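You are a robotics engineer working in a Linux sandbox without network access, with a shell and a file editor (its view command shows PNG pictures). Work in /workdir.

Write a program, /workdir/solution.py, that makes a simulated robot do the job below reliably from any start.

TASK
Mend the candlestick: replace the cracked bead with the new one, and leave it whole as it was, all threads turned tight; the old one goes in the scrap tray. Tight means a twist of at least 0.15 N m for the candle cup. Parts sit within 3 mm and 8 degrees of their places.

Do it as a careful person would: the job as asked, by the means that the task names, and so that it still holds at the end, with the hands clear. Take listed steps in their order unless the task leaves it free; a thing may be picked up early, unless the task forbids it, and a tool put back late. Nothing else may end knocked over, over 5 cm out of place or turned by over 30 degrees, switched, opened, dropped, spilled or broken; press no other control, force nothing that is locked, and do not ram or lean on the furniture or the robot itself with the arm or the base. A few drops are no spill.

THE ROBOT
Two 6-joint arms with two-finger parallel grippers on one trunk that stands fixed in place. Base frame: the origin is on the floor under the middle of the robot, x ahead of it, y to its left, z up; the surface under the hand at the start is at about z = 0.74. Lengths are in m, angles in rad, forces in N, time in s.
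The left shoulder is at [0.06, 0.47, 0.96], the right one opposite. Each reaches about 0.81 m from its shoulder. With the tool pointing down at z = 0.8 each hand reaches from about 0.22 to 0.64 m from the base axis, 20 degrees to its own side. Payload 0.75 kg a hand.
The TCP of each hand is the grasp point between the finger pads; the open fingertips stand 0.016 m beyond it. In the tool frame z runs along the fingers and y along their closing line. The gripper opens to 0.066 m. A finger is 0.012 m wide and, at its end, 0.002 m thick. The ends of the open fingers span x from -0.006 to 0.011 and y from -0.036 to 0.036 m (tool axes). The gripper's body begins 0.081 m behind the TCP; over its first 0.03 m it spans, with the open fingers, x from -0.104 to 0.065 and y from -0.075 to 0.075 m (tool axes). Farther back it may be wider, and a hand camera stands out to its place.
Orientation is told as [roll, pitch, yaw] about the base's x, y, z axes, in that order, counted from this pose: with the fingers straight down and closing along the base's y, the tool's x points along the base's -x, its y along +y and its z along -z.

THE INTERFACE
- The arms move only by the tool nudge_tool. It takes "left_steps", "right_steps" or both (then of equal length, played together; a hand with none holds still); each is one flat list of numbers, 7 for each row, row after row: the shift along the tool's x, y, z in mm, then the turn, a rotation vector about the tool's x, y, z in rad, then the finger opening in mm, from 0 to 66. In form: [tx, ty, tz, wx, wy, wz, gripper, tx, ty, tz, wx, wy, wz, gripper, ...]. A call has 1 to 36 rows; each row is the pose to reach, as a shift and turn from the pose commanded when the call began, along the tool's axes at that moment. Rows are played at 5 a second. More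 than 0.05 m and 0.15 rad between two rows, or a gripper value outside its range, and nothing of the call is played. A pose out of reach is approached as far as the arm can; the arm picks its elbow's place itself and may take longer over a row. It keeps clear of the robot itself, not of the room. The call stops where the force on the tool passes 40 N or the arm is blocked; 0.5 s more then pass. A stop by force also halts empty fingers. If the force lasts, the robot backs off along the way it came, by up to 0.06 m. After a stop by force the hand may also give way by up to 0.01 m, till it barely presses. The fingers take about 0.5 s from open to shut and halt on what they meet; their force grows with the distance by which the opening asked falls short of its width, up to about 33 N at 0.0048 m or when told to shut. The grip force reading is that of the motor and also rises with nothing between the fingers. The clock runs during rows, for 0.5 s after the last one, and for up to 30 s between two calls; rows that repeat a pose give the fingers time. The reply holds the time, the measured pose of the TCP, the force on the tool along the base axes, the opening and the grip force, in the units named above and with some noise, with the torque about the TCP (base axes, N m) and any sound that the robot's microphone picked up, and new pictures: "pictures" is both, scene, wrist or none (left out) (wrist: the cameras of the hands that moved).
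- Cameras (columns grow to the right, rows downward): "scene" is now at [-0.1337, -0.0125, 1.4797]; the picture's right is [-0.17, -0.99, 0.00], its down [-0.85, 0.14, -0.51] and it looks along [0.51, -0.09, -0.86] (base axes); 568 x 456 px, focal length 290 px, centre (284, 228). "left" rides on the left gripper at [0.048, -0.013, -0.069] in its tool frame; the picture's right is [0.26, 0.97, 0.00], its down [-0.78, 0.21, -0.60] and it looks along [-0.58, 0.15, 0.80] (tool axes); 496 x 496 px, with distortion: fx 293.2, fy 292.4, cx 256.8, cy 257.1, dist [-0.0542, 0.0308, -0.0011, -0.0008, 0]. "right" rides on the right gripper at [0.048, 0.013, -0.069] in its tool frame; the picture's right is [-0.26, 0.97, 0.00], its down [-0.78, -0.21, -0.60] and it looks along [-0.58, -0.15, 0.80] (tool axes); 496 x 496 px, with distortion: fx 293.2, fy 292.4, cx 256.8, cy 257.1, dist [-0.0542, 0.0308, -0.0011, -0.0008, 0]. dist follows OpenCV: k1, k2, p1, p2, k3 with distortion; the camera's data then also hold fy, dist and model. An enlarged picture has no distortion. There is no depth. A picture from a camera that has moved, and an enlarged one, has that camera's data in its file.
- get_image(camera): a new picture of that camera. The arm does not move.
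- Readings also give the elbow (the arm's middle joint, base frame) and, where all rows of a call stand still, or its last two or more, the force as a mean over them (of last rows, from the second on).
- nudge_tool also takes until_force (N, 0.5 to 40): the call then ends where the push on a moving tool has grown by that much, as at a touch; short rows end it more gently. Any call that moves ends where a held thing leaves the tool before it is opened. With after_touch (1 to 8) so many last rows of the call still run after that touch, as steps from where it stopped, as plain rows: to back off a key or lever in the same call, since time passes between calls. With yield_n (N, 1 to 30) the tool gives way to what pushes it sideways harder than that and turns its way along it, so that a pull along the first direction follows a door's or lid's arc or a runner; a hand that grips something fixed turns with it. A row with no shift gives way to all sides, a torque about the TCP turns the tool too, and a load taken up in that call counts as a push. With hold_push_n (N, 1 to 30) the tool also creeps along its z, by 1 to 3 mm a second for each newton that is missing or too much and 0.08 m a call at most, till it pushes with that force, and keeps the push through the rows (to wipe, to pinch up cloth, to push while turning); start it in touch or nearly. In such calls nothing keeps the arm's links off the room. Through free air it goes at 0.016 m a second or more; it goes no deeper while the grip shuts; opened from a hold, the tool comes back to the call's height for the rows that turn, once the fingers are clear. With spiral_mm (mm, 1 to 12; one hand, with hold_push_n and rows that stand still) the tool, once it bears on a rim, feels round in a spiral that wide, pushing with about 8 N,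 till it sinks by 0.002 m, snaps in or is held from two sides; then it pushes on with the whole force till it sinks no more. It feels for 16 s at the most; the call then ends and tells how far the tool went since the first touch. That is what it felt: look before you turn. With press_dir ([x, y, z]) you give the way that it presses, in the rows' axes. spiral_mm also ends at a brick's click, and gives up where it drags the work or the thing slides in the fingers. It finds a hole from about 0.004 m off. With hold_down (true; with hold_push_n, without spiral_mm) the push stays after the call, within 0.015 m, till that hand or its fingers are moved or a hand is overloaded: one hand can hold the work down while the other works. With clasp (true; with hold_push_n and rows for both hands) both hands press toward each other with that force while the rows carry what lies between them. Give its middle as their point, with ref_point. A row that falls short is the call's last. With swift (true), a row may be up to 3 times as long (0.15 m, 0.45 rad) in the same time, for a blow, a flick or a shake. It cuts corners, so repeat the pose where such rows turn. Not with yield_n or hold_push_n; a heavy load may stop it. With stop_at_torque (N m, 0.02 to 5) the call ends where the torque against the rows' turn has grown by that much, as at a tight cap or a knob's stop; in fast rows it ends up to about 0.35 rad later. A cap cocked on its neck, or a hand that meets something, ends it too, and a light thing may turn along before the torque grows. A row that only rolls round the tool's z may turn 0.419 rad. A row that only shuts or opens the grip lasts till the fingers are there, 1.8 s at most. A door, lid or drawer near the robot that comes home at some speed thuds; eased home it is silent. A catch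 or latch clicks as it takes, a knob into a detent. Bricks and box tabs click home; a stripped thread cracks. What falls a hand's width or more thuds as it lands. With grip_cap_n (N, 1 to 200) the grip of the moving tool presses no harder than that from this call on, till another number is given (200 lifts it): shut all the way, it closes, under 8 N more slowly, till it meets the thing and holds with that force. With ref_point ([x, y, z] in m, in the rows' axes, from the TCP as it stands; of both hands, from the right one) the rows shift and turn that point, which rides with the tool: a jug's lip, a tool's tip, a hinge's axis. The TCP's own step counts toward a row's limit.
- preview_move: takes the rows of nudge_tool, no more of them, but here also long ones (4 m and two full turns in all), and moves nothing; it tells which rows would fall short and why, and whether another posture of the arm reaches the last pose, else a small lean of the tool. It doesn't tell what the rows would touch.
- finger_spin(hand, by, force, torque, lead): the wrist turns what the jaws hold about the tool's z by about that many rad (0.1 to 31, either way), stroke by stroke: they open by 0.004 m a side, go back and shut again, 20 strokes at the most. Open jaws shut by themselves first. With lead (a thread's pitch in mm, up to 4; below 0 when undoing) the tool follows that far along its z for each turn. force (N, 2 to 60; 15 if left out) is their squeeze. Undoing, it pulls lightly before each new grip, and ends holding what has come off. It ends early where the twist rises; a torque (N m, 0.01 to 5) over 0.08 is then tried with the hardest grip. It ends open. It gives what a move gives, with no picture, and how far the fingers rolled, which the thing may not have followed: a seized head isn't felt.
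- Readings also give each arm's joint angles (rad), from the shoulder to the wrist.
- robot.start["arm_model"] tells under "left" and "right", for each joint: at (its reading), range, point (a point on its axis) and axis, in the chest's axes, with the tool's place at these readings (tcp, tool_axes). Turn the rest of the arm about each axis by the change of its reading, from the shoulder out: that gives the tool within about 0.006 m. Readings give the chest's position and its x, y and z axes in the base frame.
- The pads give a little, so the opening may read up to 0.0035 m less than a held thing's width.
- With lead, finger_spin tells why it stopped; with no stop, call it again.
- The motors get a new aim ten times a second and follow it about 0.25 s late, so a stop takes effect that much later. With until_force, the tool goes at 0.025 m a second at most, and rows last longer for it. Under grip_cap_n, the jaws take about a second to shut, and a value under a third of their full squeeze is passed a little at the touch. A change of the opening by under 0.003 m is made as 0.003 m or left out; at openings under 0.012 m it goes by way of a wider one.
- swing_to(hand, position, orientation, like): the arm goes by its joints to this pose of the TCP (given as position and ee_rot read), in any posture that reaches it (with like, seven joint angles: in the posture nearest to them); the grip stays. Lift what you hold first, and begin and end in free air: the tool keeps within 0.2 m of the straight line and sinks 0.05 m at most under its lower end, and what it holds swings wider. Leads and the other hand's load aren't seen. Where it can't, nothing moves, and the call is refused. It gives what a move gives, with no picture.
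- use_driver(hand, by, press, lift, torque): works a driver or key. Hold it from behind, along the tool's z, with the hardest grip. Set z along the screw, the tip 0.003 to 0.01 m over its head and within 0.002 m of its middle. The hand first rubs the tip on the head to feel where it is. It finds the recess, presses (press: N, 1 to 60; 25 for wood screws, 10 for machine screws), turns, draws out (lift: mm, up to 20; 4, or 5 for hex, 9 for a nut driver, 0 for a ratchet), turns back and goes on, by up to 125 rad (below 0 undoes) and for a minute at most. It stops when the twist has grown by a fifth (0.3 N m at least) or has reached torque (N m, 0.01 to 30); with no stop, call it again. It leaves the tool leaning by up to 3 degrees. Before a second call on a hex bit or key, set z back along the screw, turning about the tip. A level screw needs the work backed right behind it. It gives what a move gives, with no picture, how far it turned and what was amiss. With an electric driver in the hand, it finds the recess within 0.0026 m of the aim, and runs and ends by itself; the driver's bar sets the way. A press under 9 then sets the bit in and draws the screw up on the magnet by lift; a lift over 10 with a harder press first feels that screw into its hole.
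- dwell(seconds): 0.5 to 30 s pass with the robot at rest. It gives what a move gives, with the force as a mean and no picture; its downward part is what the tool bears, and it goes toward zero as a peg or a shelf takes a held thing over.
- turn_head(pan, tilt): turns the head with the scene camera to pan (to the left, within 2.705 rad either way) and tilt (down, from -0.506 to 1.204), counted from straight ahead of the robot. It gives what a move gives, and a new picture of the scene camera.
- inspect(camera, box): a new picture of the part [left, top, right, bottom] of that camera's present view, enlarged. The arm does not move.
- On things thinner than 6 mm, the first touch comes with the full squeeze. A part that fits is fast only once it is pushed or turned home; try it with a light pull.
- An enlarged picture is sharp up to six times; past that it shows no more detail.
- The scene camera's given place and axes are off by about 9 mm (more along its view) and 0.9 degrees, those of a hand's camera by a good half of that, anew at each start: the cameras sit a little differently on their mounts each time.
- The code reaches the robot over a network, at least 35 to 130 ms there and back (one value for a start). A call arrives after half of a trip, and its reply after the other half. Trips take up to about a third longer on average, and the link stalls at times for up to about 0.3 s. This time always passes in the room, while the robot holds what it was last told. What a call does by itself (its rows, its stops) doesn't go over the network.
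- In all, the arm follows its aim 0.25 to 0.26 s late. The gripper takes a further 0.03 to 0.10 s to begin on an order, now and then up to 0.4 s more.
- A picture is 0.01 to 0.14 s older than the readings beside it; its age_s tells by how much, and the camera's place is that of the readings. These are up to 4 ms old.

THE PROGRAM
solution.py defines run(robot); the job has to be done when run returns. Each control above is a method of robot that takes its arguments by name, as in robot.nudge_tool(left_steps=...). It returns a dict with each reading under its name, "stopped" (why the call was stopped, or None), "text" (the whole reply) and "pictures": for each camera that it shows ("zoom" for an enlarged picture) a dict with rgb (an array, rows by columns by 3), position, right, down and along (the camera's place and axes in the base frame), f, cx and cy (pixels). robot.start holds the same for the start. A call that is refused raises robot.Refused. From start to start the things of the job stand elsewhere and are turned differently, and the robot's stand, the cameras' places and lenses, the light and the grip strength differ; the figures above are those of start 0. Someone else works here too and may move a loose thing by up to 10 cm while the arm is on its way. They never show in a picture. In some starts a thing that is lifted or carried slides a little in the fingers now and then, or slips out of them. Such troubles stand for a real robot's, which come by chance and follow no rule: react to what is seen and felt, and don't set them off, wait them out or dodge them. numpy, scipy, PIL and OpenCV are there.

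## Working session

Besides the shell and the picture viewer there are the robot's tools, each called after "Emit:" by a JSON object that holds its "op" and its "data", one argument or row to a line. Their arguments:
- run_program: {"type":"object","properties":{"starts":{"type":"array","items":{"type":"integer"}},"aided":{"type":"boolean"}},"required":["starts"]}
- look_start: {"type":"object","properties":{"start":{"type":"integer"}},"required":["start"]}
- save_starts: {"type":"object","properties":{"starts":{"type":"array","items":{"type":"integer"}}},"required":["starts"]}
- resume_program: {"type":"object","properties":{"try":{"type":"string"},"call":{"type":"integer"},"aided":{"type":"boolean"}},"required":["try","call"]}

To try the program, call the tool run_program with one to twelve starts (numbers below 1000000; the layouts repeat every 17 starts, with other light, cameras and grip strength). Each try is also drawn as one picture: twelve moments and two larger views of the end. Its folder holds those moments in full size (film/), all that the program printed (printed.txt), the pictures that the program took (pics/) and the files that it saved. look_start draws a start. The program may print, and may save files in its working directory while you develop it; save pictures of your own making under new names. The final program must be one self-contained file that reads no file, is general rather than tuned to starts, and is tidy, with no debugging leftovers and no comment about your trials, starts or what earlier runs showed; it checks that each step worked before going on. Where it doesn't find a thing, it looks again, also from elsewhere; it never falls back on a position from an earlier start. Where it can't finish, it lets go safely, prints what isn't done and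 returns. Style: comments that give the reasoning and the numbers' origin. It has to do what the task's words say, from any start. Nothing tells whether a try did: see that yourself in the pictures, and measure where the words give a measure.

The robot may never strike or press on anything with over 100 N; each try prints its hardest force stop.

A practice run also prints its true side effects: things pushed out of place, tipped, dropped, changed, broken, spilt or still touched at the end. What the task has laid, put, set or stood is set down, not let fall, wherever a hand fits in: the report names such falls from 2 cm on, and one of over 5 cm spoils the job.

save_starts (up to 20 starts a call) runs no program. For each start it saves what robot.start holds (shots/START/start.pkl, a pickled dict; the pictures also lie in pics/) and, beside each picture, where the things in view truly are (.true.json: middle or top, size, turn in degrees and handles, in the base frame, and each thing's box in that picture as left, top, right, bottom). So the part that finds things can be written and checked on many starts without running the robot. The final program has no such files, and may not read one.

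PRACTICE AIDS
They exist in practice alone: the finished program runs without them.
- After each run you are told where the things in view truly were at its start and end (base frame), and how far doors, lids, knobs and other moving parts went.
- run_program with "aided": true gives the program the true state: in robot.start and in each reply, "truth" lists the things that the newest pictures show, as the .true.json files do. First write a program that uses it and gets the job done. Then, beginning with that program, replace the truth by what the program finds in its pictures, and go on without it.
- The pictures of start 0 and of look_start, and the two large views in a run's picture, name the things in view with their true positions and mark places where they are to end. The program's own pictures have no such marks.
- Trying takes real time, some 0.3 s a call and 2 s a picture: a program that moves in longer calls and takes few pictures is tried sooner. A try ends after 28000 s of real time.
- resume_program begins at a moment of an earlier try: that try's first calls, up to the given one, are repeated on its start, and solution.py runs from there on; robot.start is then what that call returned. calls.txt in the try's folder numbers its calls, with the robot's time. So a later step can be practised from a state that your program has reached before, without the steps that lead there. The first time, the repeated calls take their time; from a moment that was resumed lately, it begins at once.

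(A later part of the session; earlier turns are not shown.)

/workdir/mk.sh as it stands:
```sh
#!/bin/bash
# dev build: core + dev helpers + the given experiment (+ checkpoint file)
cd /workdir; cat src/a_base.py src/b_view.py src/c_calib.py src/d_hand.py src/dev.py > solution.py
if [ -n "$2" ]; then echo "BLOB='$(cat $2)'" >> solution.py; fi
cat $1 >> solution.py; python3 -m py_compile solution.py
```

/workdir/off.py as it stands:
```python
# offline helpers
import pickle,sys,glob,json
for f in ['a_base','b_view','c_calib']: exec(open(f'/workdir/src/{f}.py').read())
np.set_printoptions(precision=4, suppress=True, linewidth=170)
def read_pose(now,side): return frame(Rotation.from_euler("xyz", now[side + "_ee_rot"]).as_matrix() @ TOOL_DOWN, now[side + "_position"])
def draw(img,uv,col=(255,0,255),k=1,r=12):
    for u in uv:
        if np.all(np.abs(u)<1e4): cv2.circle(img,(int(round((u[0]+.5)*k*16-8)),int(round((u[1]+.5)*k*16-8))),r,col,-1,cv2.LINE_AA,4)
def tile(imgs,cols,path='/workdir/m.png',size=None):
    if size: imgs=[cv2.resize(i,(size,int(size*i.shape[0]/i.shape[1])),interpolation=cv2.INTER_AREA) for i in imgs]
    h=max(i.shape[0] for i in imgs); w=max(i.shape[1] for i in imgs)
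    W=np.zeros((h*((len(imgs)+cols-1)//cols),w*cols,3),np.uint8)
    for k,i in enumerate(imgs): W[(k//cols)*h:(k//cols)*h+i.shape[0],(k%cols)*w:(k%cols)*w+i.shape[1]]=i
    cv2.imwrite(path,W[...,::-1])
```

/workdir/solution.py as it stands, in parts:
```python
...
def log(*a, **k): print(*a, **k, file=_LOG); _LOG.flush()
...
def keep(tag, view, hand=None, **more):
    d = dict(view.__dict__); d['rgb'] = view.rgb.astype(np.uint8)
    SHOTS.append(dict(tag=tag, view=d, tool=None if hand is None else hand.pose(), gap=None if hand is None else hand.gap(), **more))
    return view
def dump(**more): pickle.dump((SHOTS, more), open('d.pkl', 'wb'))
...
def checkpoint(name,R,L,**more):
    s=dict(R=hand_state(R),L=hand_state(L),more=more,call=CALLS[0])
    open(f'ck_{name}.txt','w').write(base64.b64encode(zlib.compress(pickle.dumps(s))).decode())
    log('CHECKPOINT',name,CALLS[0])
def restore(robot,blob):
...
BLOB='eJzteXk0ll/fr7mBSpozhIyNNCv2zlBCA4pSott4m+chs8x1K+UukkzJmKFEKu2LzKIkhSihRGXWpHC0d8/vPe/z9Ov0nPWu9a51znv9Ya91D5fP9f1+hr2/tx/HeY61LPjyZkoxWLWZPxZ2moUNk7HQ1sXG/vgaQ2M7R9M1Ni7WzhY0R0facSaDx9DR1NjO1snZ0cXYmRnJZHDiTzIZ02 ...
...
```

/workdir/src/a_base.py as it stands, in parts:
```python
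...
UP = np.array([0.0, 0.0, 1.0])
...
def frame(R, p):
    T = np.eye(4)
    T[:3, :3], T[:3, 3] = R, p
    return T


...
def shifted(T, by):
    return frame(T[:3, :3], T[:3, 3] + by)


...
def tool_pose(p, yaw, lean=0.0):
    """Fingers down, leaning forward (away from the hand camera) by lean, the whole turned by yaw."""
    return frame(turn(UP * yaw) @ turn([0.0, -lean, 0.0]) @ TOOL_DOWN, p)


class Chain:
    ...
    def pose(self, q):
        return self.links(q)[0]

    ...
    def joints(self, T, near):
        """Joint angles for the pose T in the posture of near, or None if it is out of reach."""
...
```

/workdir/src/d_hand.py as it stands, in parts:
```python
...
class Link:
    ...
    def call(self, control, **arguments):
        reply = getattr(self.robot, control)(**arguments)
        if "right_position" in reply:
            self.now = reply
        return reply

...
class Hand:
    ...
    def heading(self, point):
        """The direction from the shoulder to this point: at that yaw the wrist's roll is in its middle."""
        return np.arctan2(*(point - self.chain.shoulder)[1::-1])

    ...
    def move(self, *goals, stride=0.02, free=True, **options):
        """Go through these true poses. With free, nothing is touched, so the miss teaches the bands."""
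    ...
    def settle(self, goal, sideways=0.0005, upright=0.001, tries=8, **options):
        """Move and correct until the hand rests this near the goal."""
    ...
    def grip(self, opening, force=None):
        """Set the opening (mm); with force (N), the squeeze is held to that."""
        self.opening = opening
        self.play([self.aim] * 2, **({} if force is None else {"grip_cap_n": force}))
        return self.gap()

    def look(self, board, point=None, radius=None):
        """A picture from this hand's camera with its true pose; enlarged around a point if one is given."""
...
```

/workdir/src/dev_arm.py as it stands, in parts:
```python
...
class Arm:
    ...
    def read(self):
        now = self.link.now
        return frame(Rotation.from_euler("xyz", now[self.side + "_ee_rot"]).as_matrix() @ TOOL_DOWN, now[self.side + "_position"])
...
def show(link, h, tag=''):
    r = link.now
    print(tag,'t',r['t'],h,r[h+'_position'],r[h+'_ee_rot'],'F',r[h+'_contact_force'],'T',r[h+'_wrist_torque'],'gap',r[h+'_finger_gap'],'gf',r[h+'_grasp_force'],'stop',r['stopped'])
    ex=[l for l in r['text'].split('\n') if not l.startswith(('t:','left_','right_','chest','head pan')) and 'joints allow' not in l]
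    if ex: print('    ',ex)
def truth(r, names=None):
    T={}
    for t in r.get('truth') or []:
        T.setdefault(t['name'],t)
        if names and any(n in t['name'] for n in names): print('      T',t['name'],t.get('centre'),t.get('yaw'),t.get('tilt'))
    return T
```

```bash
cd /workdir && cat $(ls -d runs/* | tail -1)/log.txt | cut -c1-200 | sed 's/np.float64//g'
```

```text
cup gripped t 474.5 true [382.1 -45.6 890.7] F [3.4, 3.0, 0.1] T [-0.04, -0.04, -0.03] gap 0.0269 gf 15.9 stop None
      T  | cup [0.381, -0.048, 0.877] y155.0 t0 | foot [0.381, -0.048, 0.808] y-75.0 t0
lifted t 477.0 true [380.7 -46.3 904.1] F [0.7, 1.2, -3.6] T [-0.02, -0.04, 0.0] gap 0.0269 gf 15.5 stop None
      T  | cup [0.38, -0.049, 0.891] y155.0 t0 | foot [0.381, -0.048, 0.808] y-75.0 t0
near t 488.4 true [ 311.7 -136.1  788.8] F [0.5, 0.6, -2.3] T [0.09, -0.11, 0.02] gap 0.0269 gf 15.4 stop None
      T  | cup [0.311, -0.138, 0.776] y155.0 t0
down t 490.3 true [ 310.8 -136.7  784. ] F [-1.5, -2.3, 2.2] T [0.03, 0.02, -0.01] gap 0.0269 gf 15.5 stop None
      T  | cup [0.31, -0.139, 0.771] y155.0 t0
      T  | cup [0.31, -0.139, 0.771] y155.0 t0
      T  | cup [0.31, -0.139, 0.771] y155.0 t0
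CHECKPOINT cup 247
pan gripped t 507.1 true [382.2 -45.4 867.9] F [2.6, 4.1, 3.7] T [-0.16, 0.11, -0.01] gap 0.0551 gf 13.3 stop None
      T  | pan [0.381, -0.048, 0.855] y-74.0 t0 | foot [0.381, -0.048, 0.808] y-75.0 t0
lifted t 510.0 true [381.8 -46.  889.7] F [4.7, 5.5, -1.5] T [-0.1, 0.17, 0.01] gap 0.0551 gf 14.0 stop None
      T  | pan [0.381, -0.049, 0.877] y-74.0 t1 | foot [0.381, -0.048, 0.808] y-75.0 t0
near t 525.9 true [ 312.3 -195.6  775.1] F [1.9, 1.7, -3.3] T [0.01, -0.02, -0.03] gap 0.0551 gf 13.3 stop None
      T  | pan [0.311, -0.198, 0.764] y-80.0 t0
down t 527.8 true [ 311.7 -196.7  771.2] F [-1.0, -0.9, 1.5] T [-0.06, 0.11, 0.0] gap 0.0551 gf 13.5 stop None
      T  | pan [0.31, -0.199, 0.76] y-80.0 t0
      T  | pan [0.31, -0.199, 0.757] y-80.0 t0
      T  | pan [0.31, -0.199, 0.757] y-80.0 t0
CHECKPOINT pan 288
collar gripped t 553.7 true [382.1 -45.7 858.9] F [0.8, 0.0, -0.6] T [0.01, 0.01, -0.02] gap 0.0258 gf 15.0 stop None
      T  | collar [0.381, -0.048, 0.81] y-75.0 t0 | collar [0.381, -0.048, 0.846] y-74.0 t0 | foot [0.381, -0.048, 0.808] y-75.0 t0
lifted t 557.0 true [381.8 -45.2 889.9] F [2.6, 4.2, -1.5] T [0.06, -0.09, -0.02] gap 0.0258 gf 14.7 stop None
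      T  | collar [0.381, -0.048, 0.81] y-75.0 t0 | collar [0.381, -0.048, 0.877] y-75.0 t1 | foot [0.381, -0.048, 0.808] y-75.0 t0
near t 568.1 true [ 312.4 -256.2  774.7] F [2.6, 2.9, -3.4] T [-0.06, 0.15, -0.01] gap 0.0258 gf 14.8 stop None
      T  | collar [0.381, -0.048, 0.81] y-75.0 t0 | collar [0.311, -0.258, 0.762] y-87.0 t0
down t 570.0 true [ 312.3 -256.1  770.5] F [1.6, 1.5, 0.0] T [-0.11, 0.1, 0.08] gap 0.0258 gf 14.7 stop None
      T  | collar [0.381, -0.048, 0.81] y-75.0 t0 | collar [0.311, -0.258, 0.758] y-87.0 t0
      T  | collar [0.381, -0.048, 0.81] y-75.0 t0 | collar [0.311, -0.258, 0.756] y-87.0 t0
      T  | collar [0.381, -0.048, 0.81] y-75.0 t0 | collar [0.311, -0.258, 0.756] y-87.0 t0
CHECKPOINT collar 330
cracked gripped t 589.2 true [381.9 -45.7 835.4] F [0.4, 0.3, 0.1] T [-0.08, 0.08, 0.03] gap 0.0303 gf 15.0 stop None
      T  | bead [0.381, -0.048, 0.828] y-74.0 t0 | foot [0.381, -0.048, 0.808] y-75.0 t0
lifted t 593.5 true [382.1 -45.2 895.6] F [-2.1, -3.6, -2.8] T [0.09, -0.11, 0.02] gap 0.0303 gf 14.8 stop None
      T  | bead [0.382, -0.047, 0.889] y-74.0 t0 | foot [0.381, -0.048, 0.808] y-75.0 t0
near t 610.1 true [ 442.4 -225.6  781.2] F [1.0, 1.0, 0.1] T [-0.04, 0.0, 0.04] gap 0.0303 gf 14.5 stop None
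      T  | bead [0.441, -0.228, 0.774] y-95.0 t0
down t 612.0 true [ 441.8 -226.1  776.2] F [0.3, 0.6, 0.6] T [-0.06, 0.13, -0.03] gap 0.0303 gf 14.1 stop None
      T  | bead [0.44, -0.228, 0.769] y-95.0 t0
      T  | bead [0.44, -0.228, 0.769] y-94.0 t0
      T  | bead [0.44, -0.228, 0.769] y-94.0 t0
CHECKPOINT cracked 371
CHECKPOINT bare 375
```

```bash
cd /workdir && cat > sh.py <<'EOF'
import sys
exec(open('/workdir/off.py').read())
S,more=pickle.load(open(sys.argv[1]+'/d.pkl','rb')); cols=int(sys.argv[2]); size=int(sys.argv[3]); tags=sys.argv[4:]
if not tags: print([s['tag'] for s in S]); sys.exit()
ims=[]
for t in tags:
    for s in S:
        if s['tag']==t:
            im=cv2.resize(s['view']['rgb'],(size,int(size*s['view']['rgb'].shape[0]/s['view']['rgb'].shape[1])),interpolation=cv2.INTER_CUBIC); cv2.putText(im,t,(5,18),0,0.6,(255,255,0),1); ims.append(im)
tile(ims,cols)
EOF
python3 sh.py runs/012_start1 4 480 cup_gripped_Lz cup_lifted_Lz cup_lifted_Rz cup_parkedz pan_above_Rz pan_gripped_Lz pan_lifted_Rz pan_parkedz collar_above_Rz collar_gripped_Lz collar_lifted_Rz collar_parkedz cracked_above_Rz cracked_lifted_Rz rod_Rz rod_Lz
```

```text
(no output)
```

View /workdir/m.png

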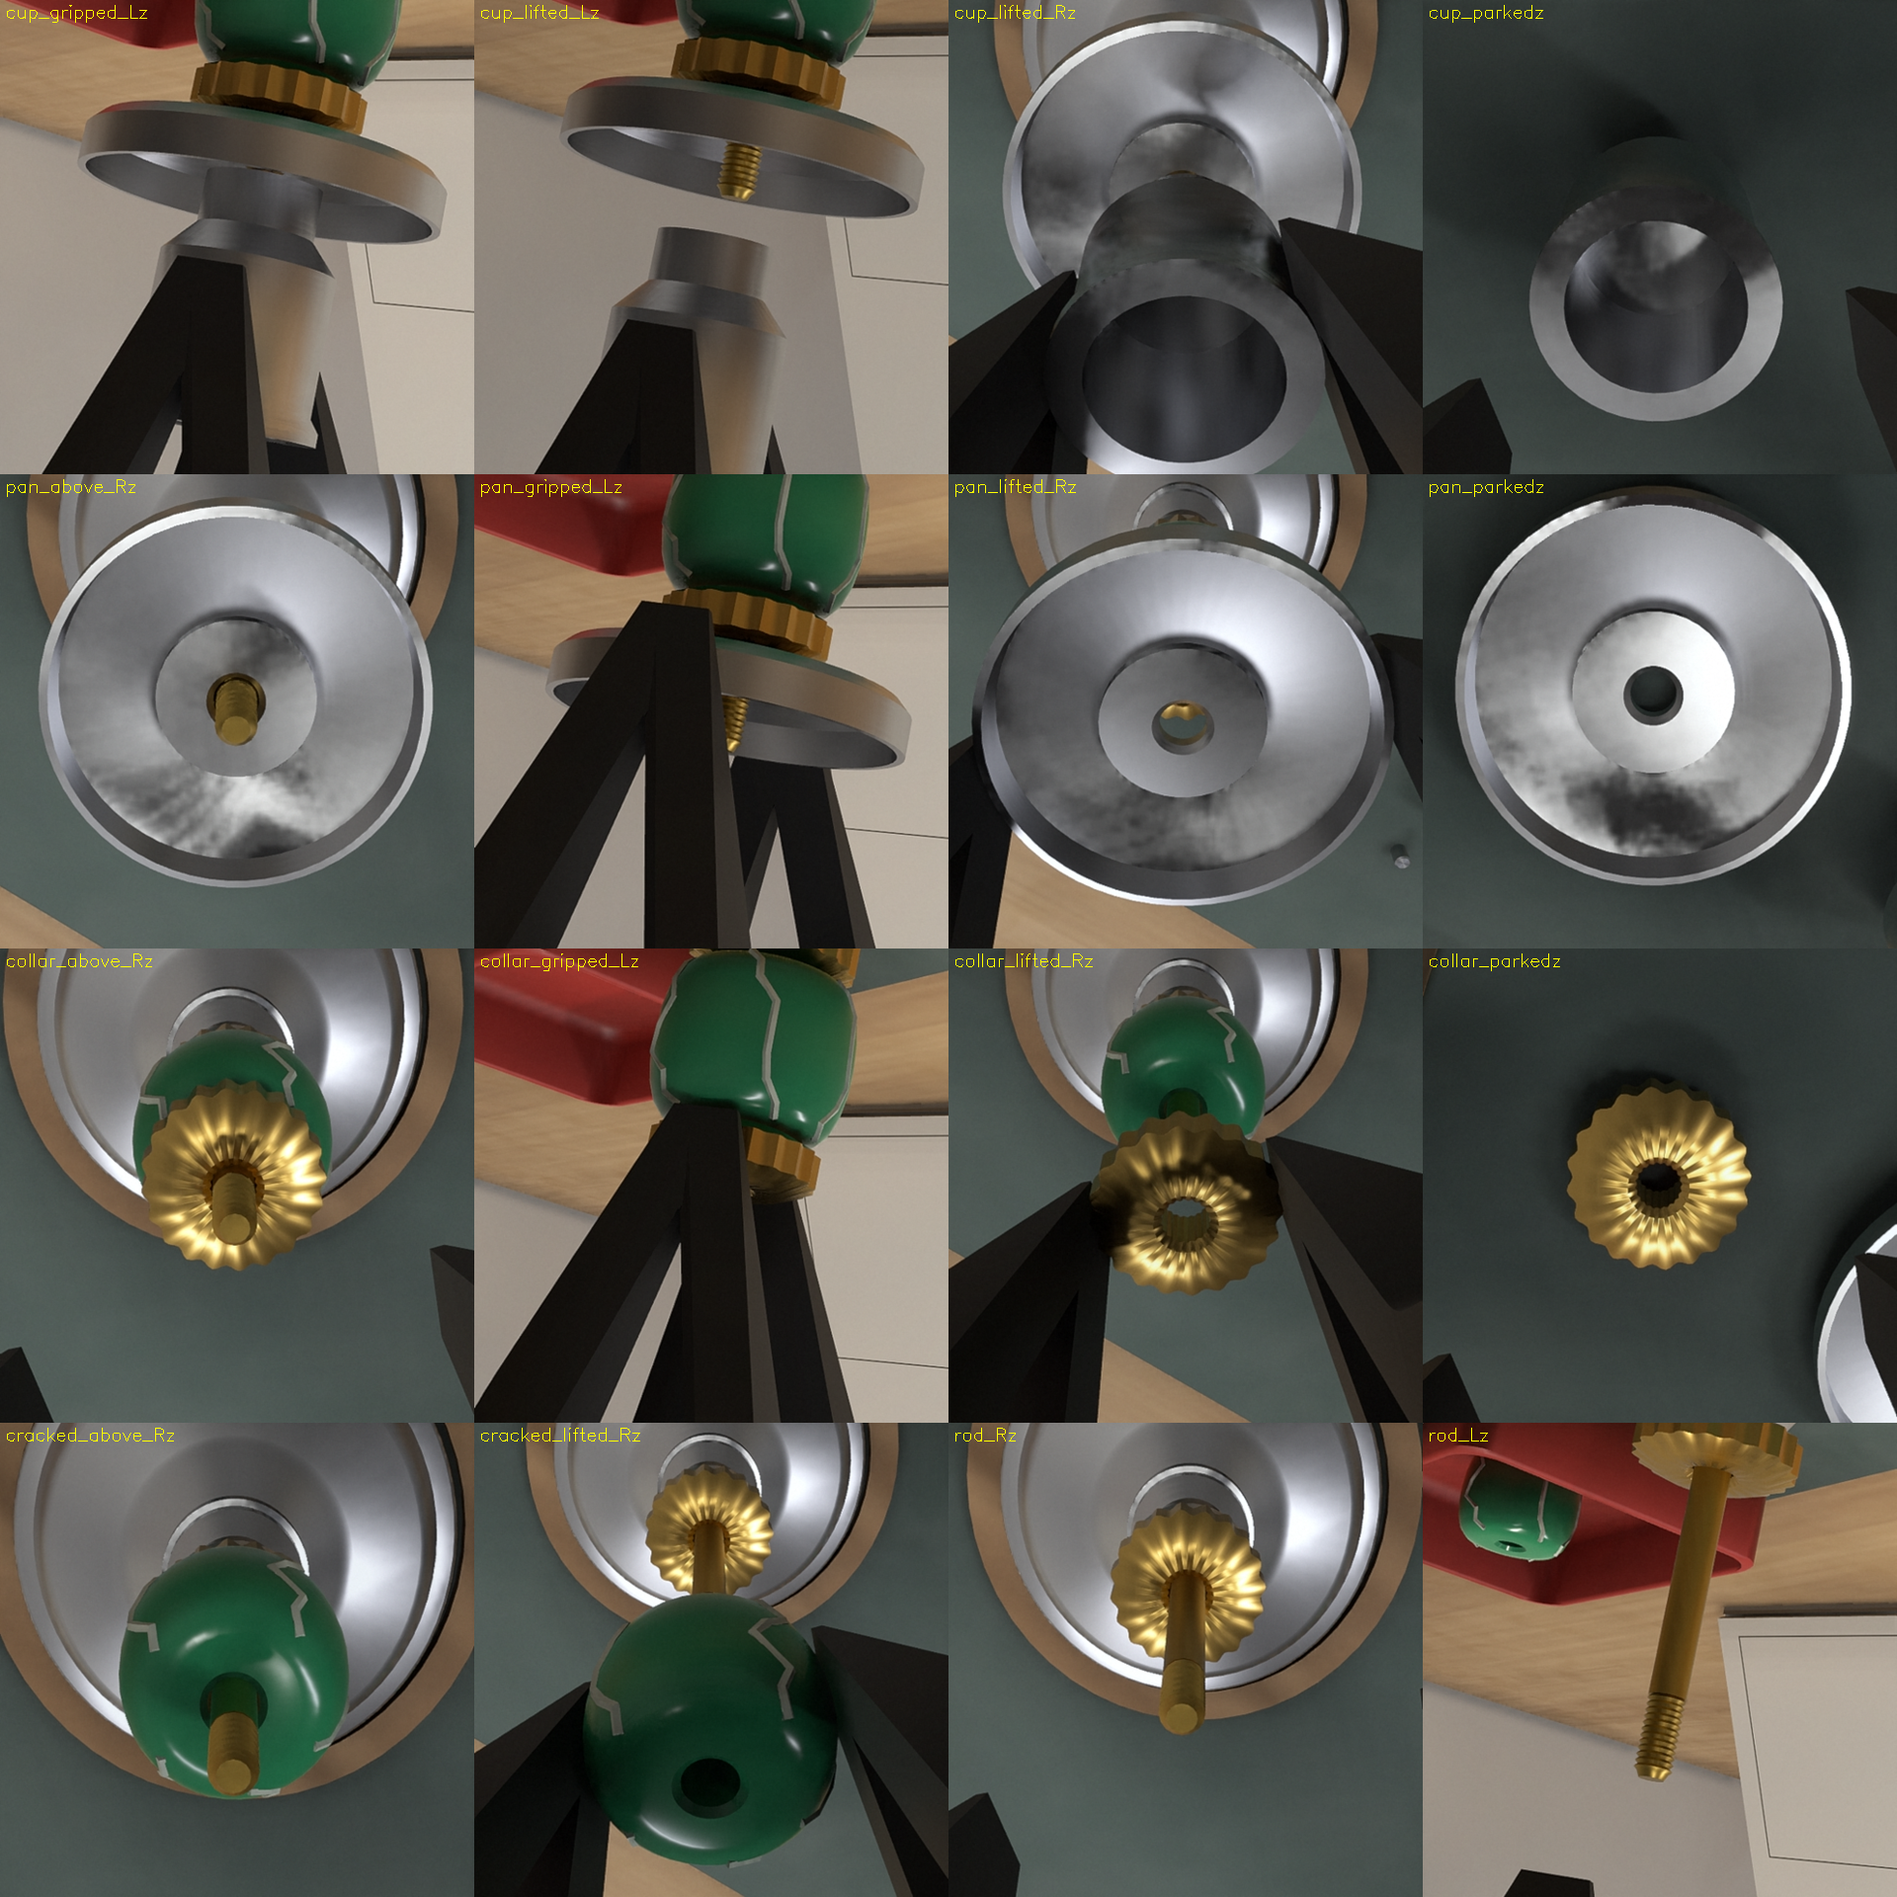

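```bash
cd /workdir && cat > x4.py <<'EOF'
def run(robot):
    link,R,L,m=restore(robot,BLOB); C=m['C']; head=m['head']; board=frame(np.eye(3),C)
    def T(names):
        return truth(link.call('inspect',camera='right',box=[60,0,440,380]),names)
    def P(p,z,yaw=0):
        p=np.array([p[0],p[1],0.752+z]); G=tool_pose(p,R.heading(p)+yaw)
        return shifted(G,-0.003*G[:3,0])
    def shots(tag,p,z,r=0.035,left=True):
        q=np.array([p[0],p[1],0.752+z])
        keep(tag+'_R',R.look(board),R); keep(tag+'_Rz',R.look(board,q,r),R)
        if left: keep(tag+'_Lz',L.look(board,q,r),L)
    hl=L.heading(C); fl=np.array([np.cos(hl),np.sin(hl),0]); side=L.pose()
    L.move(shifted(side,-0.12*fl+0.08*UP))
    parts=[('new',0.063,0.004,48,np.array([0.388,0.09,0.752])),('collar',0.089,0.002,44,np.array([0.311,-0.258,0.752])),('pan',0.098,0.002,66,np.array([0.310,-0.199,0.752])),('cup',0.106,0.016,40,np.array([0.31,-0.139,0.752]))]
    for name,bottom,tip,opening,park in parts:
        dz=tip+0.016
        R.grip(opening)
        R.move(P(park,0.16),P(park,0.07)); shots(name+'_over',park,0.01,left=False)
        R.settle(P(park,dz),stride=0.008)
        R.grip(0,15); show(R,name+' gripped'); T([name])
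        R.move(P(park,dz+0.01),stride=0.005); shots(name+'_held',park,0.02,left=False)
        R.move(P(park,0.135+dz),P(C,0.135+dz)); R.look(board)
        if name=='new': L.move(side)
        R.settle(P(C,0.117+dz)); show(R,'over rod'); T([name,'foot']); shots(name+'_overrod',C,0.12)
        R.move(P(C,max(bottom,0.105)+dz),stride=0.002,free=False); show(R,'on rod'); T([name,'foot'])
        R.move(P(C,bottom+dz-0.001),stride=0.004,free=False); show(R,'down'); T([name,'foot'])
        R.grip(opening); T([name]); shots(name+'_seated',C,bottom+0.01)
        R.move(P(C,0.16))
        checkpoint(name,R,L,C=C,head=head)
    z=0.137; A=2.4
    for stroke in range(4):
        R.settle(P(C,z,A),stride=0.01); R.grip(0,25); show(R,'gripped')
        z-=0.001*A/np.pi
        R.move(P(C,z-0.001,-A),free=False); show(R,'turned'); T(['cup','foot'])
        R.grip(40)
    checkpoint('nearly',R,L,C=C,head=head)
    dump(C=C)
EOF
./mk.sh x4.py runs/012_start1/ck_bare.txt
```

```text
(no output)
```

Emit:
{"op": "resume_program", "data": {
  "try": "runs/012_start1",
  "call": 375,
  "aided": true
}}

```text
start 1: the program crashed; ended at 625 s after 2 calls; force stops 0; side effects: none; picture: runs/013_start1/film.png
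truly, at the start (base frame, m): silver stem middle [0.38, -0.048, 0.791], turned -90.0 degrees; gilt collar middle [0.38, -0.048, 0.81], turned -90.0 degrees; new bead middle [0.388, 0.09, 0.765], turned 30.0 degrees; drip pan middle [0.38, -0.048, 0.855], turned -90.0 degrees; candle cup middle [0.38, -0.048, 0.873], turned -90.0 degrees; cracked bead middle [0.38, -0.048, 0.828], turned -90.0 degrees; candle scrap top [0.44, -0.228, 0.756], turned -90.0 degrees; candlestick foot middle [0.38, -0.048, 0.808], turned -90.0 degrees; repair board middle [0.38, -0.048, 0.75], turned -90.0 degrees; scrap tray middle [0.44, -0.228, 0.766], turned -90.0 degrees
truly, at the end (base frame, m): silver stem middle [0.381, -0.048, 0.791], turned -75.0 degrees; gilt collar middle [0.381, -0.048, 0.81], turned -75.0 degrees; new bead middle [0.388, 0.09, 0.765], turned 30.0 degrees; gilt collar middle [0.311, -0.258, 0.756], turned -87.0 degrees; drip pan middle [0.31, -0.199, 0.757], turned -80.0 degrees; candle cup middle [0.31, -0.139, 0.771], turned 155.0 degrees; cracked bead middle [0.44, -0.228, 0.769], turned -94.0 degrees; candle scrap top [0.44, -0.228, 0.756], turned -90.0 degrees; candlestick foot middle [0.381, -0.048, 0.808], turned -75.0 degrees; repair board middle [0.38, -0.048, 0.75], turned -90.0 degrees; scrap tray middle [0.44, -0.228, 0.766], turned -90.0 degrees; candlestick leaflet middle [0.734, -0.16, 0.873], turned -105.0 degrees
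Traceback (most recent call last):
  File "solution.py", line 660, in run
    R.move(P(park,0.16),P(park,0.07)); shots(name+'_over',park,0.01,left=False)
    ~~~~~~^^^^^^^^^^^^^^^^^^^^^^^^^^^
  File "solution.py", line 508, in move
    raise Trouble(f"the {self.side} arm can't reach its goal")
<run_path>.Trouble: the right arm can't reach its goal
```

```bash
cd /workdir && cat $(ls -d runs/* | tail -1)/log.txt | cut -c1-200 | sed 's/np.float64//g'
```

```text
(no output)
```

```bash
cd /workdir && python3 - <<'EOF'
s=open('x4.py').read()
s=s.replace("G=tool_pose(p,R.heading(p)+yaw)","G=tool_pose(p,R.heading(p)+yaw,lean[0])").replace("    def T(names):","    lean=[0]\n    def T(names):")
s=s.replace("        dz=tip+0.016\n","        dz=tip+0.016; lean[0]=0.4 if name=='new' else 0\n")
s=s.replace("R.move(P(park,0.16),P(park,0.07))","R.move(P(park,0.15),P(park,0.07))")
open('x4.py','w').write(s)
EOF
./mk.sh x4.py runs/012_start1/ck_bare.txt
```

```text
(no output)
```

Emit:
{"op": "resume_program", "data": {
  "try": "runs/012_start1",
  "call": 375,
  "aided": true
}}

```text
start 1: the program ran to its end; ended at 890 s after 183 calls; force stops 0; side effects: none; picture: runs/014_start1/film.png
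truly, at the start (base frame, m): silver stem middle [0.38, -0.048, 0.791], turned -90.0 degrees; gilt collar middle [0.38, -0.048, 0.81], turned -90.0 degrees; new bead middle [0.388, 0.09, 0.765], turned 30.0 degrees; drip pan middle [0.38, -0.048, 0.855], turned -90.0 degrees; candle cup middle [0.38, -0.048, 0.873], turned -90.0 degrees; cracked bead middle [0.38, -0.048, 0.828], turned -90.0 degrees; candle scrap top [0.44, -0.228, 0.756], turned -90.0 degrees; candlestick foot middle [0.38, -0.048, 0.808], turned -90.0 degrees; repair board middle [0.38, -0.048, 0.75], turned -90.0 degrees; scrap tray middle [0.44, -0.228, 0.766], turned -90.0 degrees
truly, at the end (base frame, m): silver stem middle [0.381, -0.048, 0.791], turned -75.0 degrees; gilt collar middle [0.381, -0.048, 0.81], turned -75.0 degrees; new bead middle [0.381, -0.048, 0.828], turned 22.0 degrees; gilt collar middle [0.381, -0.048, 0.845], turned -74.0 degrees; drip pan middle [0.381, -0.048, 0.855], turned -75.0 degrees; candle cup middle [0.338, -0.126, 0.771], turned 154.0 degrees; cracked bead middle [0.44, -0.228, 0.769], turned -94.0 degrees; candle scrap top [0.44, -0.228, 0.756], turned -90.0 degrees; candlestick foot middle [0.381, -0.048, 0.808], turned -75.0 degrees; repair board middle [0.38, -0.048, 0.75], turned -90.0 degrees; scrap tray middle [0.44, -0.228, 0.766], turned -90.0 degrees; candlestick leaflet middle [0.734, -0.16, 0.873], turned -105.0 degrees
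```

```bash
cd /workdir && cat $(ls -d runs/* | tail -1)/log.txt | cut -c1-200 | sed 's/np.float64//g'
```

```text
new gripped t 643.5 true [389.4  92.2 774.7] F [0.4, -1.3, 0.1] T [-0.06, 0.08, 0.0] gap 0.0306 gf 14.7 stop None
      T  | bead [0.389, 0.09, 0.765] y29.0 t0
over rod t 658.0 true [381.4 -45.8 889.9] F [2.9, 4.4, -0.6] T [-0.13, 0.04, 0.03] gap 0.0306 gf 14.6 stop None
      T  | bead [0.381, -0.047, 0.88] y22.0 t1 | foot [0.381, -0.048, 0.808] y-75.0 t0
on rod t 660.9 true [382.  -46.6 877.9] F [-0.2, 0.7, 0.3] T [-0.02, 0.04, 0.0] gap 0.0306 gf 14.4 stop None
      T  | bead [0.382, -0.048, 0.868] y22.0 t0 | foot [0.381, -0.048, 0.808] y-75.0 t0
down t 664.4 true [382.3 -46.1 837.5] F [-1.2, -1.9, 5.0] T [-0.22, 0.14, 0.06] gap 0.0306 gf 14.6 stop None
      T  | bead [0.382, -0.047, 0.828] y22.0 t0 | foot [0.381, -0.048, 0.808] y-75.0 t0
      T  | bead [0.381, -0.048, 0.828] y22.0 t0
CHECKPOINT new 414
collar gripped t 686.7 true [ 313.4 -255.9  770. ] F [0.9, 0.6, -1.0] T [-0.13, 0.1, 0.01] gap 0.0258 gf 13.8 stop None
      T  | collar [0.381, -0.048, 0.81] y-75.0 t0 | collar [0.311, -0.258, 0.757] y-86.0 t1
over rod t 701.1 true [382.2 -45.4 886.3] F [0.8, 1.4, -0.9] T [0.08, -0.06, -0.01] gap 0.0258 gf 14.4 stop None
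      T  | collar [0.381, -0.048, 0.81] y-75.0 t0 | collar [0.38, -0.049, 0.873] y-74.0 t1 | foot [0.381, -0.048, 0.808] y-75.0 t0
on rod t 704.0 true [382.1 -45.4 875.9] F [-2.9, -2.9, -1.4] T [0.15, -0.05, -0.02] gap 0.0258 gf 14.4 stop None
      T  | collar [0.381, -0.048, 0.81] y-75.0 t0 | collar [0.381, -0.049, 0.862] y-74.0 t1 | foot [0.381, -0.048, 0.808] y-75.0 t0
down t 706.3 true [382.5 -44.8 859.5] F [-0.3, -0.6, 1.3] T [0.15, -0.05, 0.03] gap 0.0258 gf 15.1 stop None
      T  | collar [0.381, -0.048, 0.81] y-75.0 t0 | collar [0.381, -0.049, 0.846] y-74.0 t0 | foot [0.381, -0.048, 0.808] y-75.0 t0
      T  | collar [0.381, -0.048, 0.81] y-75.0 t0 | collar [0.381, -0.049, 0.845] y-74.0 t0
CHECKPOINT collar 451
pan gripped t 729.3 true [ 311.8 -196.9  770.2] F [0.7, -0.5, 0.5] T [0.12, -0.03, -0.04] gap 0.0551 gf 13.2 stop None
      T  | pan [0.31, -0.199, 0.758] y-80.0 t0
over rod t 738.8 true [382.2 -45.4 887.1] F [-3.4, -3.7, -2.9] T [0.14, -0.08, 0.0] gap 0.0551 gf 13.0 stop None
      T  | pan [0.381, -0.048, 0.874] y-74.0 t0 | foot [0.381, -0.048, 0.808] y-75.0 t0
on rod t 741.9 true [382.6 -45.1 873.4] F [-0.1, 0.4, -0.5] T [0.05, -0.03, 0.0] gap 0.0551 gf 13.6 stop None
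      T  | pan [0.382, -0.047, 0.86] y-75.0 t1 | foot [0.381, -0.048, 0.808] y-75.0 t0
down t 743.5 true [382.7 -44.8 870.3] F [-1.0, -0.9, -0.2] T [-0.09, 0.04, 0.04] gap 0.0551 gf 13.2 stop None
      T  | pan [0.382, -0.047, 0.857] y-75.0 t0 | foot [0.381, -0.048, 0.808] y-75.0 t0
      T  | pan [0.381, -0.048, 0.855] y-75.0 t0
CHECKPOINT pan 486
cup gripped t 759.9 true [ 312.2 -136.5  783.6] F [0.4, -0.6, 0.1] T [0.01, 0.01, 0.0] gap 0.0 gf 5.9 stop None
      T  | cup [0.338, -0.126, 0.771] y154.0 t0
over rod t 774.3 true [381.5 -45.7 900.1] F [0.6, 2.4, -0.2] T [-0.01, -0.06, -0.01] gap 0.0 gf 6.2 stop None
      T  | cup [0.338, -0.126, 0.771] y154.0 t0 | foot [0.381, -0.048, 0.808] y-75.0 t0
on rod t 777.2 true [381.4 -45.1 888.5] F [3.7, 5.3, 0.6] T [-0.13, 0.11, 0.0] gap 0.0 gf 5.7 stop None
      T  | cup [0.338, -0.126, 0.771] y154.0 t0 | foot [0.381, -0.048, 0.808] y-75.0 t0
down t 778.7 true [381.7 -45.1 889.3] F [1.3, 2.9, -1.0] T [-0.05, -0.06, 0.01] gap 0.0 gf 5.6 stop None
      T  | cup [0.338, -0.126, 0.771] y154.0 t0 | foot [0.381, -0.048, 0.808] y-75.0 t0
      T  | cup [0.338, -0.126, 0.771] y154.0 t0
CHECKPOINT cup 520
gripped t 791.0 true [376.8 -48.3 888.3] F [0.2, 0.3, 0.4] T [-0.12, 0.13, -0.01] gap 0.0 gf 18.7 stop None
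turned t 801.6 true [378.8 -52.  882.3] F [-0.2, 1.5, -1.3] T [0.01, 0.04, -0.02] gap 0.0 gf 17.9 stop None
      T  | cup [0.338, -0.126, 0.771] y154.0 t0 | foot [0.381, -0.048, 0.808] y-75.0 t0
gripped t 825.1 true [376.9 -48.3 886.6] F [4.5, 4.9, -0.7] T [-0.01, -0.01, 0.0] gap 0.0 gf 24.5 stop None
turned t 835.7 true [379.  -51.3 883.4] F [-1.6, -2.2, -1.8] T [0.15, -0.13, 0.03] gap 0.0 gf 24.5 stop None
      T  | cup [0.338, -0.126, 0.771] y154.0 t0 | foot [0.381, -0.048, 0.808] y-75.0 t0
gripped t 850.9 true [376.9 -48.7 887.1] F [2.9, 4.6, -0.2] T [-0.12, 0.07, 0.0] gap 0.0 gf 0.0 stop None
turned t 861.7 true [378.6 -51.2 883.5] F [1.3, 1.3, 0.0] T [-0.12, 0.04, 0.01] gap 0.0 gf 0.0 stop None
      T  | cup [0.338, -0.126, 0.771] y154.0 t0 | foot [0.381, -0.048, 0.808] y-75.0 t0
gripped t 878.1 true [376.7 -48.6 886. ] F [1.6, 1.6, -0.4] T [-0.01, 0.05, -0.02] gap 0.0003 gf 0.0 stop None
turned t 888.8 true [378.3 -51.8 882. ] F [-2.8, -3.1, -1.0] T [0.12, -0.1, -0.01] gap 0.0003 gf 0.1 stop None
      T  | cup [0.338, -0.126, 0.771] y154.0 t0 | foot [0.381, -0.048, 0.808] y-75.0 t0
CHECKPOINT nearly 558
```

```bash
cd /workdir && python3 sh.py runs/014_start1 4 400 collar_over_R collar_held_R pan_over_R pan_held_R cup_over_R cup_held_R new_over_R new_over_Rz new_held_Rz new_overrod_Rz new_overrod_Lz new_seated_Rz collar_held_Rz collar_overrod_Rz pan_held_Rz pan_overrod_Rz
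```

```text
(no output)
```

View /workdir/m.png

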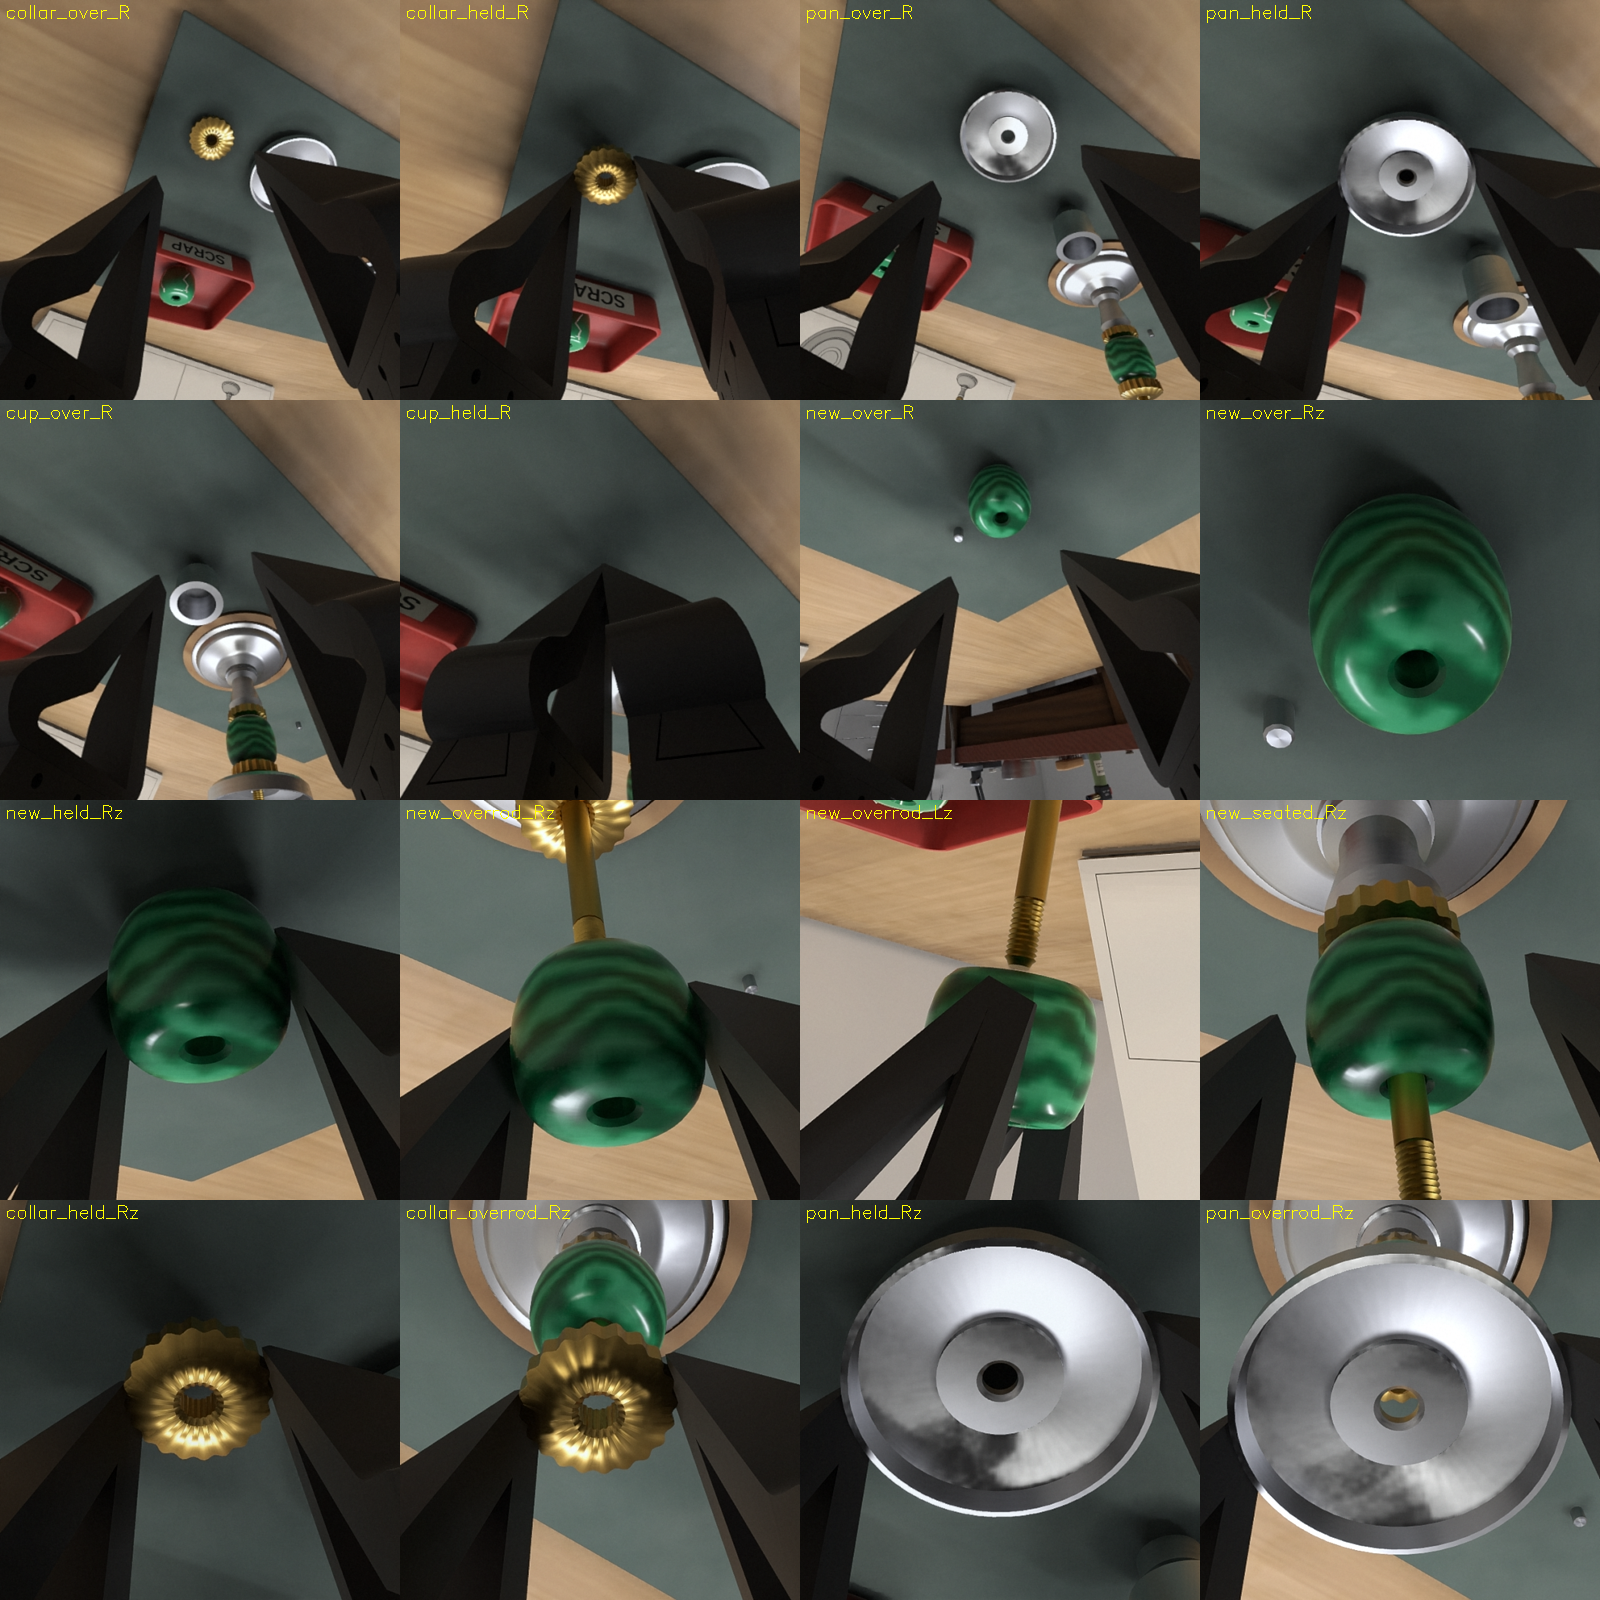

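```bash
cd /workdir && python3 - <<'EOF'
s=open('x4.py').read()
s=s.replace("for name,bottom,tip,opening,park in parts:","for name,bottom,tip,opening,park in parts[3:]:").replace("[0.31,-0.139,0.752]","[0.338,-0.126,0.752]").replace("    L.move(shifted(side,-0.12*fl+0.08*UP))\n","")
s=s.replace("    checkpoint('nearly',R,L,C=C,head=head)\n","""    checkpoint('nearly',R,L,C=C,head=head)
    for stroke in range(2):
        R.settle(P(C,z,A),stride=0.01); R.grip(0,30); show(R,'gripped')
        for a in np.arange(A-0.2,-A-0.01,-0.2):
            R.move(P(C,z-0.001,a),free=False); r=link.call('dwell',seconds=1.0)
            lag=(R.chain.joints(R.aim,R.joints())-R.joints())[5]
            t=truth(link.call('inspect',camera='right',box=[60,0,440,380]))
            log(f'a {a:.1f} Tz',r['right_wrist_torque'],'F',r['right_contact_force'],f'lag {lag*1000:.1f}','cup',t['candle cup']['yaw'],t['candle cup']['centre'][2],'foot',t['candlestick foot']['yaw'],t['candlestick foot']['centre'],[l for l in r['text'].split(chr(10)) if 'sound' in l or 'hear' in l])
            if t['candlestick foot']['yaw']<-130: break
        R.grip(40); T(['cup','foot'])
        if t['candlestick foot']['yaw']<-130: break
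    checkpoint('tight',R,L,C=C,head=head)
""")
open('x5.py','w').write(s)
EOF
./mk.sh x5.py runs/014_start1/ck_pan.txt
```

```text
(no output)
```

Emit:
{"op": "resume_program", "data": {
  "try": "runs/014_start1",
  "call": 486,
  "aided": true
}}

```text
start 1: the program ran to its end; ended at 1059 s after 212 calls; force stops 0; side effects: none; picture: runs/015_start1/film.png
truly, at the start (base frame, m): silver stem middle [0.38, -0.048, 0.791], turned -90.0 degrees; gilt collar middle [0.38, -0.048, 0.81], turned -90.0 degrees; new bead middle [0.388, 0.09, 0.765], turned 30.0 degrees; drip pan middle [0.38, -0.048, 0.855], turned -90.0 degrees; candle cup middle [0.38, -0.048, 0.873], turned -90.0 degrees; cracked bead middle [0.38, -0.048, 0.828], turned -90.0 degrees; candle scrap top [0.44, -0.228, 0.756], turned -90.0 degrees; candlestick foot middle [0.38, -0.048, 0.808], turned -90.0 degrees; repair board middle [0.38, -0.048, 0.75], turned -90.0 degrees; scrap tray middle [0.44, -0.228, 0.766], turned -90.0 degrees
truly, at the end (base frame, m): silver stem middle [0.381, -0.047, 0.791], turned -141.0 degrees; gilt collar middle [0.381, -0.047, 0.81], turned -141.0 degrees; new bead middle [0.381, -0.048, 0.828], turned -45.0 degrees; gilt collar middle [0.381, -0.047, 0.845], turned -141.0 degrees; drip pan middle [0.381, -0.047, 0.855], turned -142.0 degrees; candle cup middle [0.381, -0.047, 0.873], turned 61.0 degrees; cracked bead middle [0.44, -0.228, 0.769], turned -95.0 degrees; candle scrap top [0.44, -0.228, 0.756], turned -90.0 degrees; candlestick foot middle [0.381, -0.047, 0.808], turned -141.0 degrees; repair board middle [0.38, -0.048, 0.75], turned -90.0 degrees; scrap tray middle [0.44, -0.228, 0.766], turned -90.0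 degrees; candlestick leaflet middle [0.734, -0.16, 0.873], turned -105.0 degrees
```

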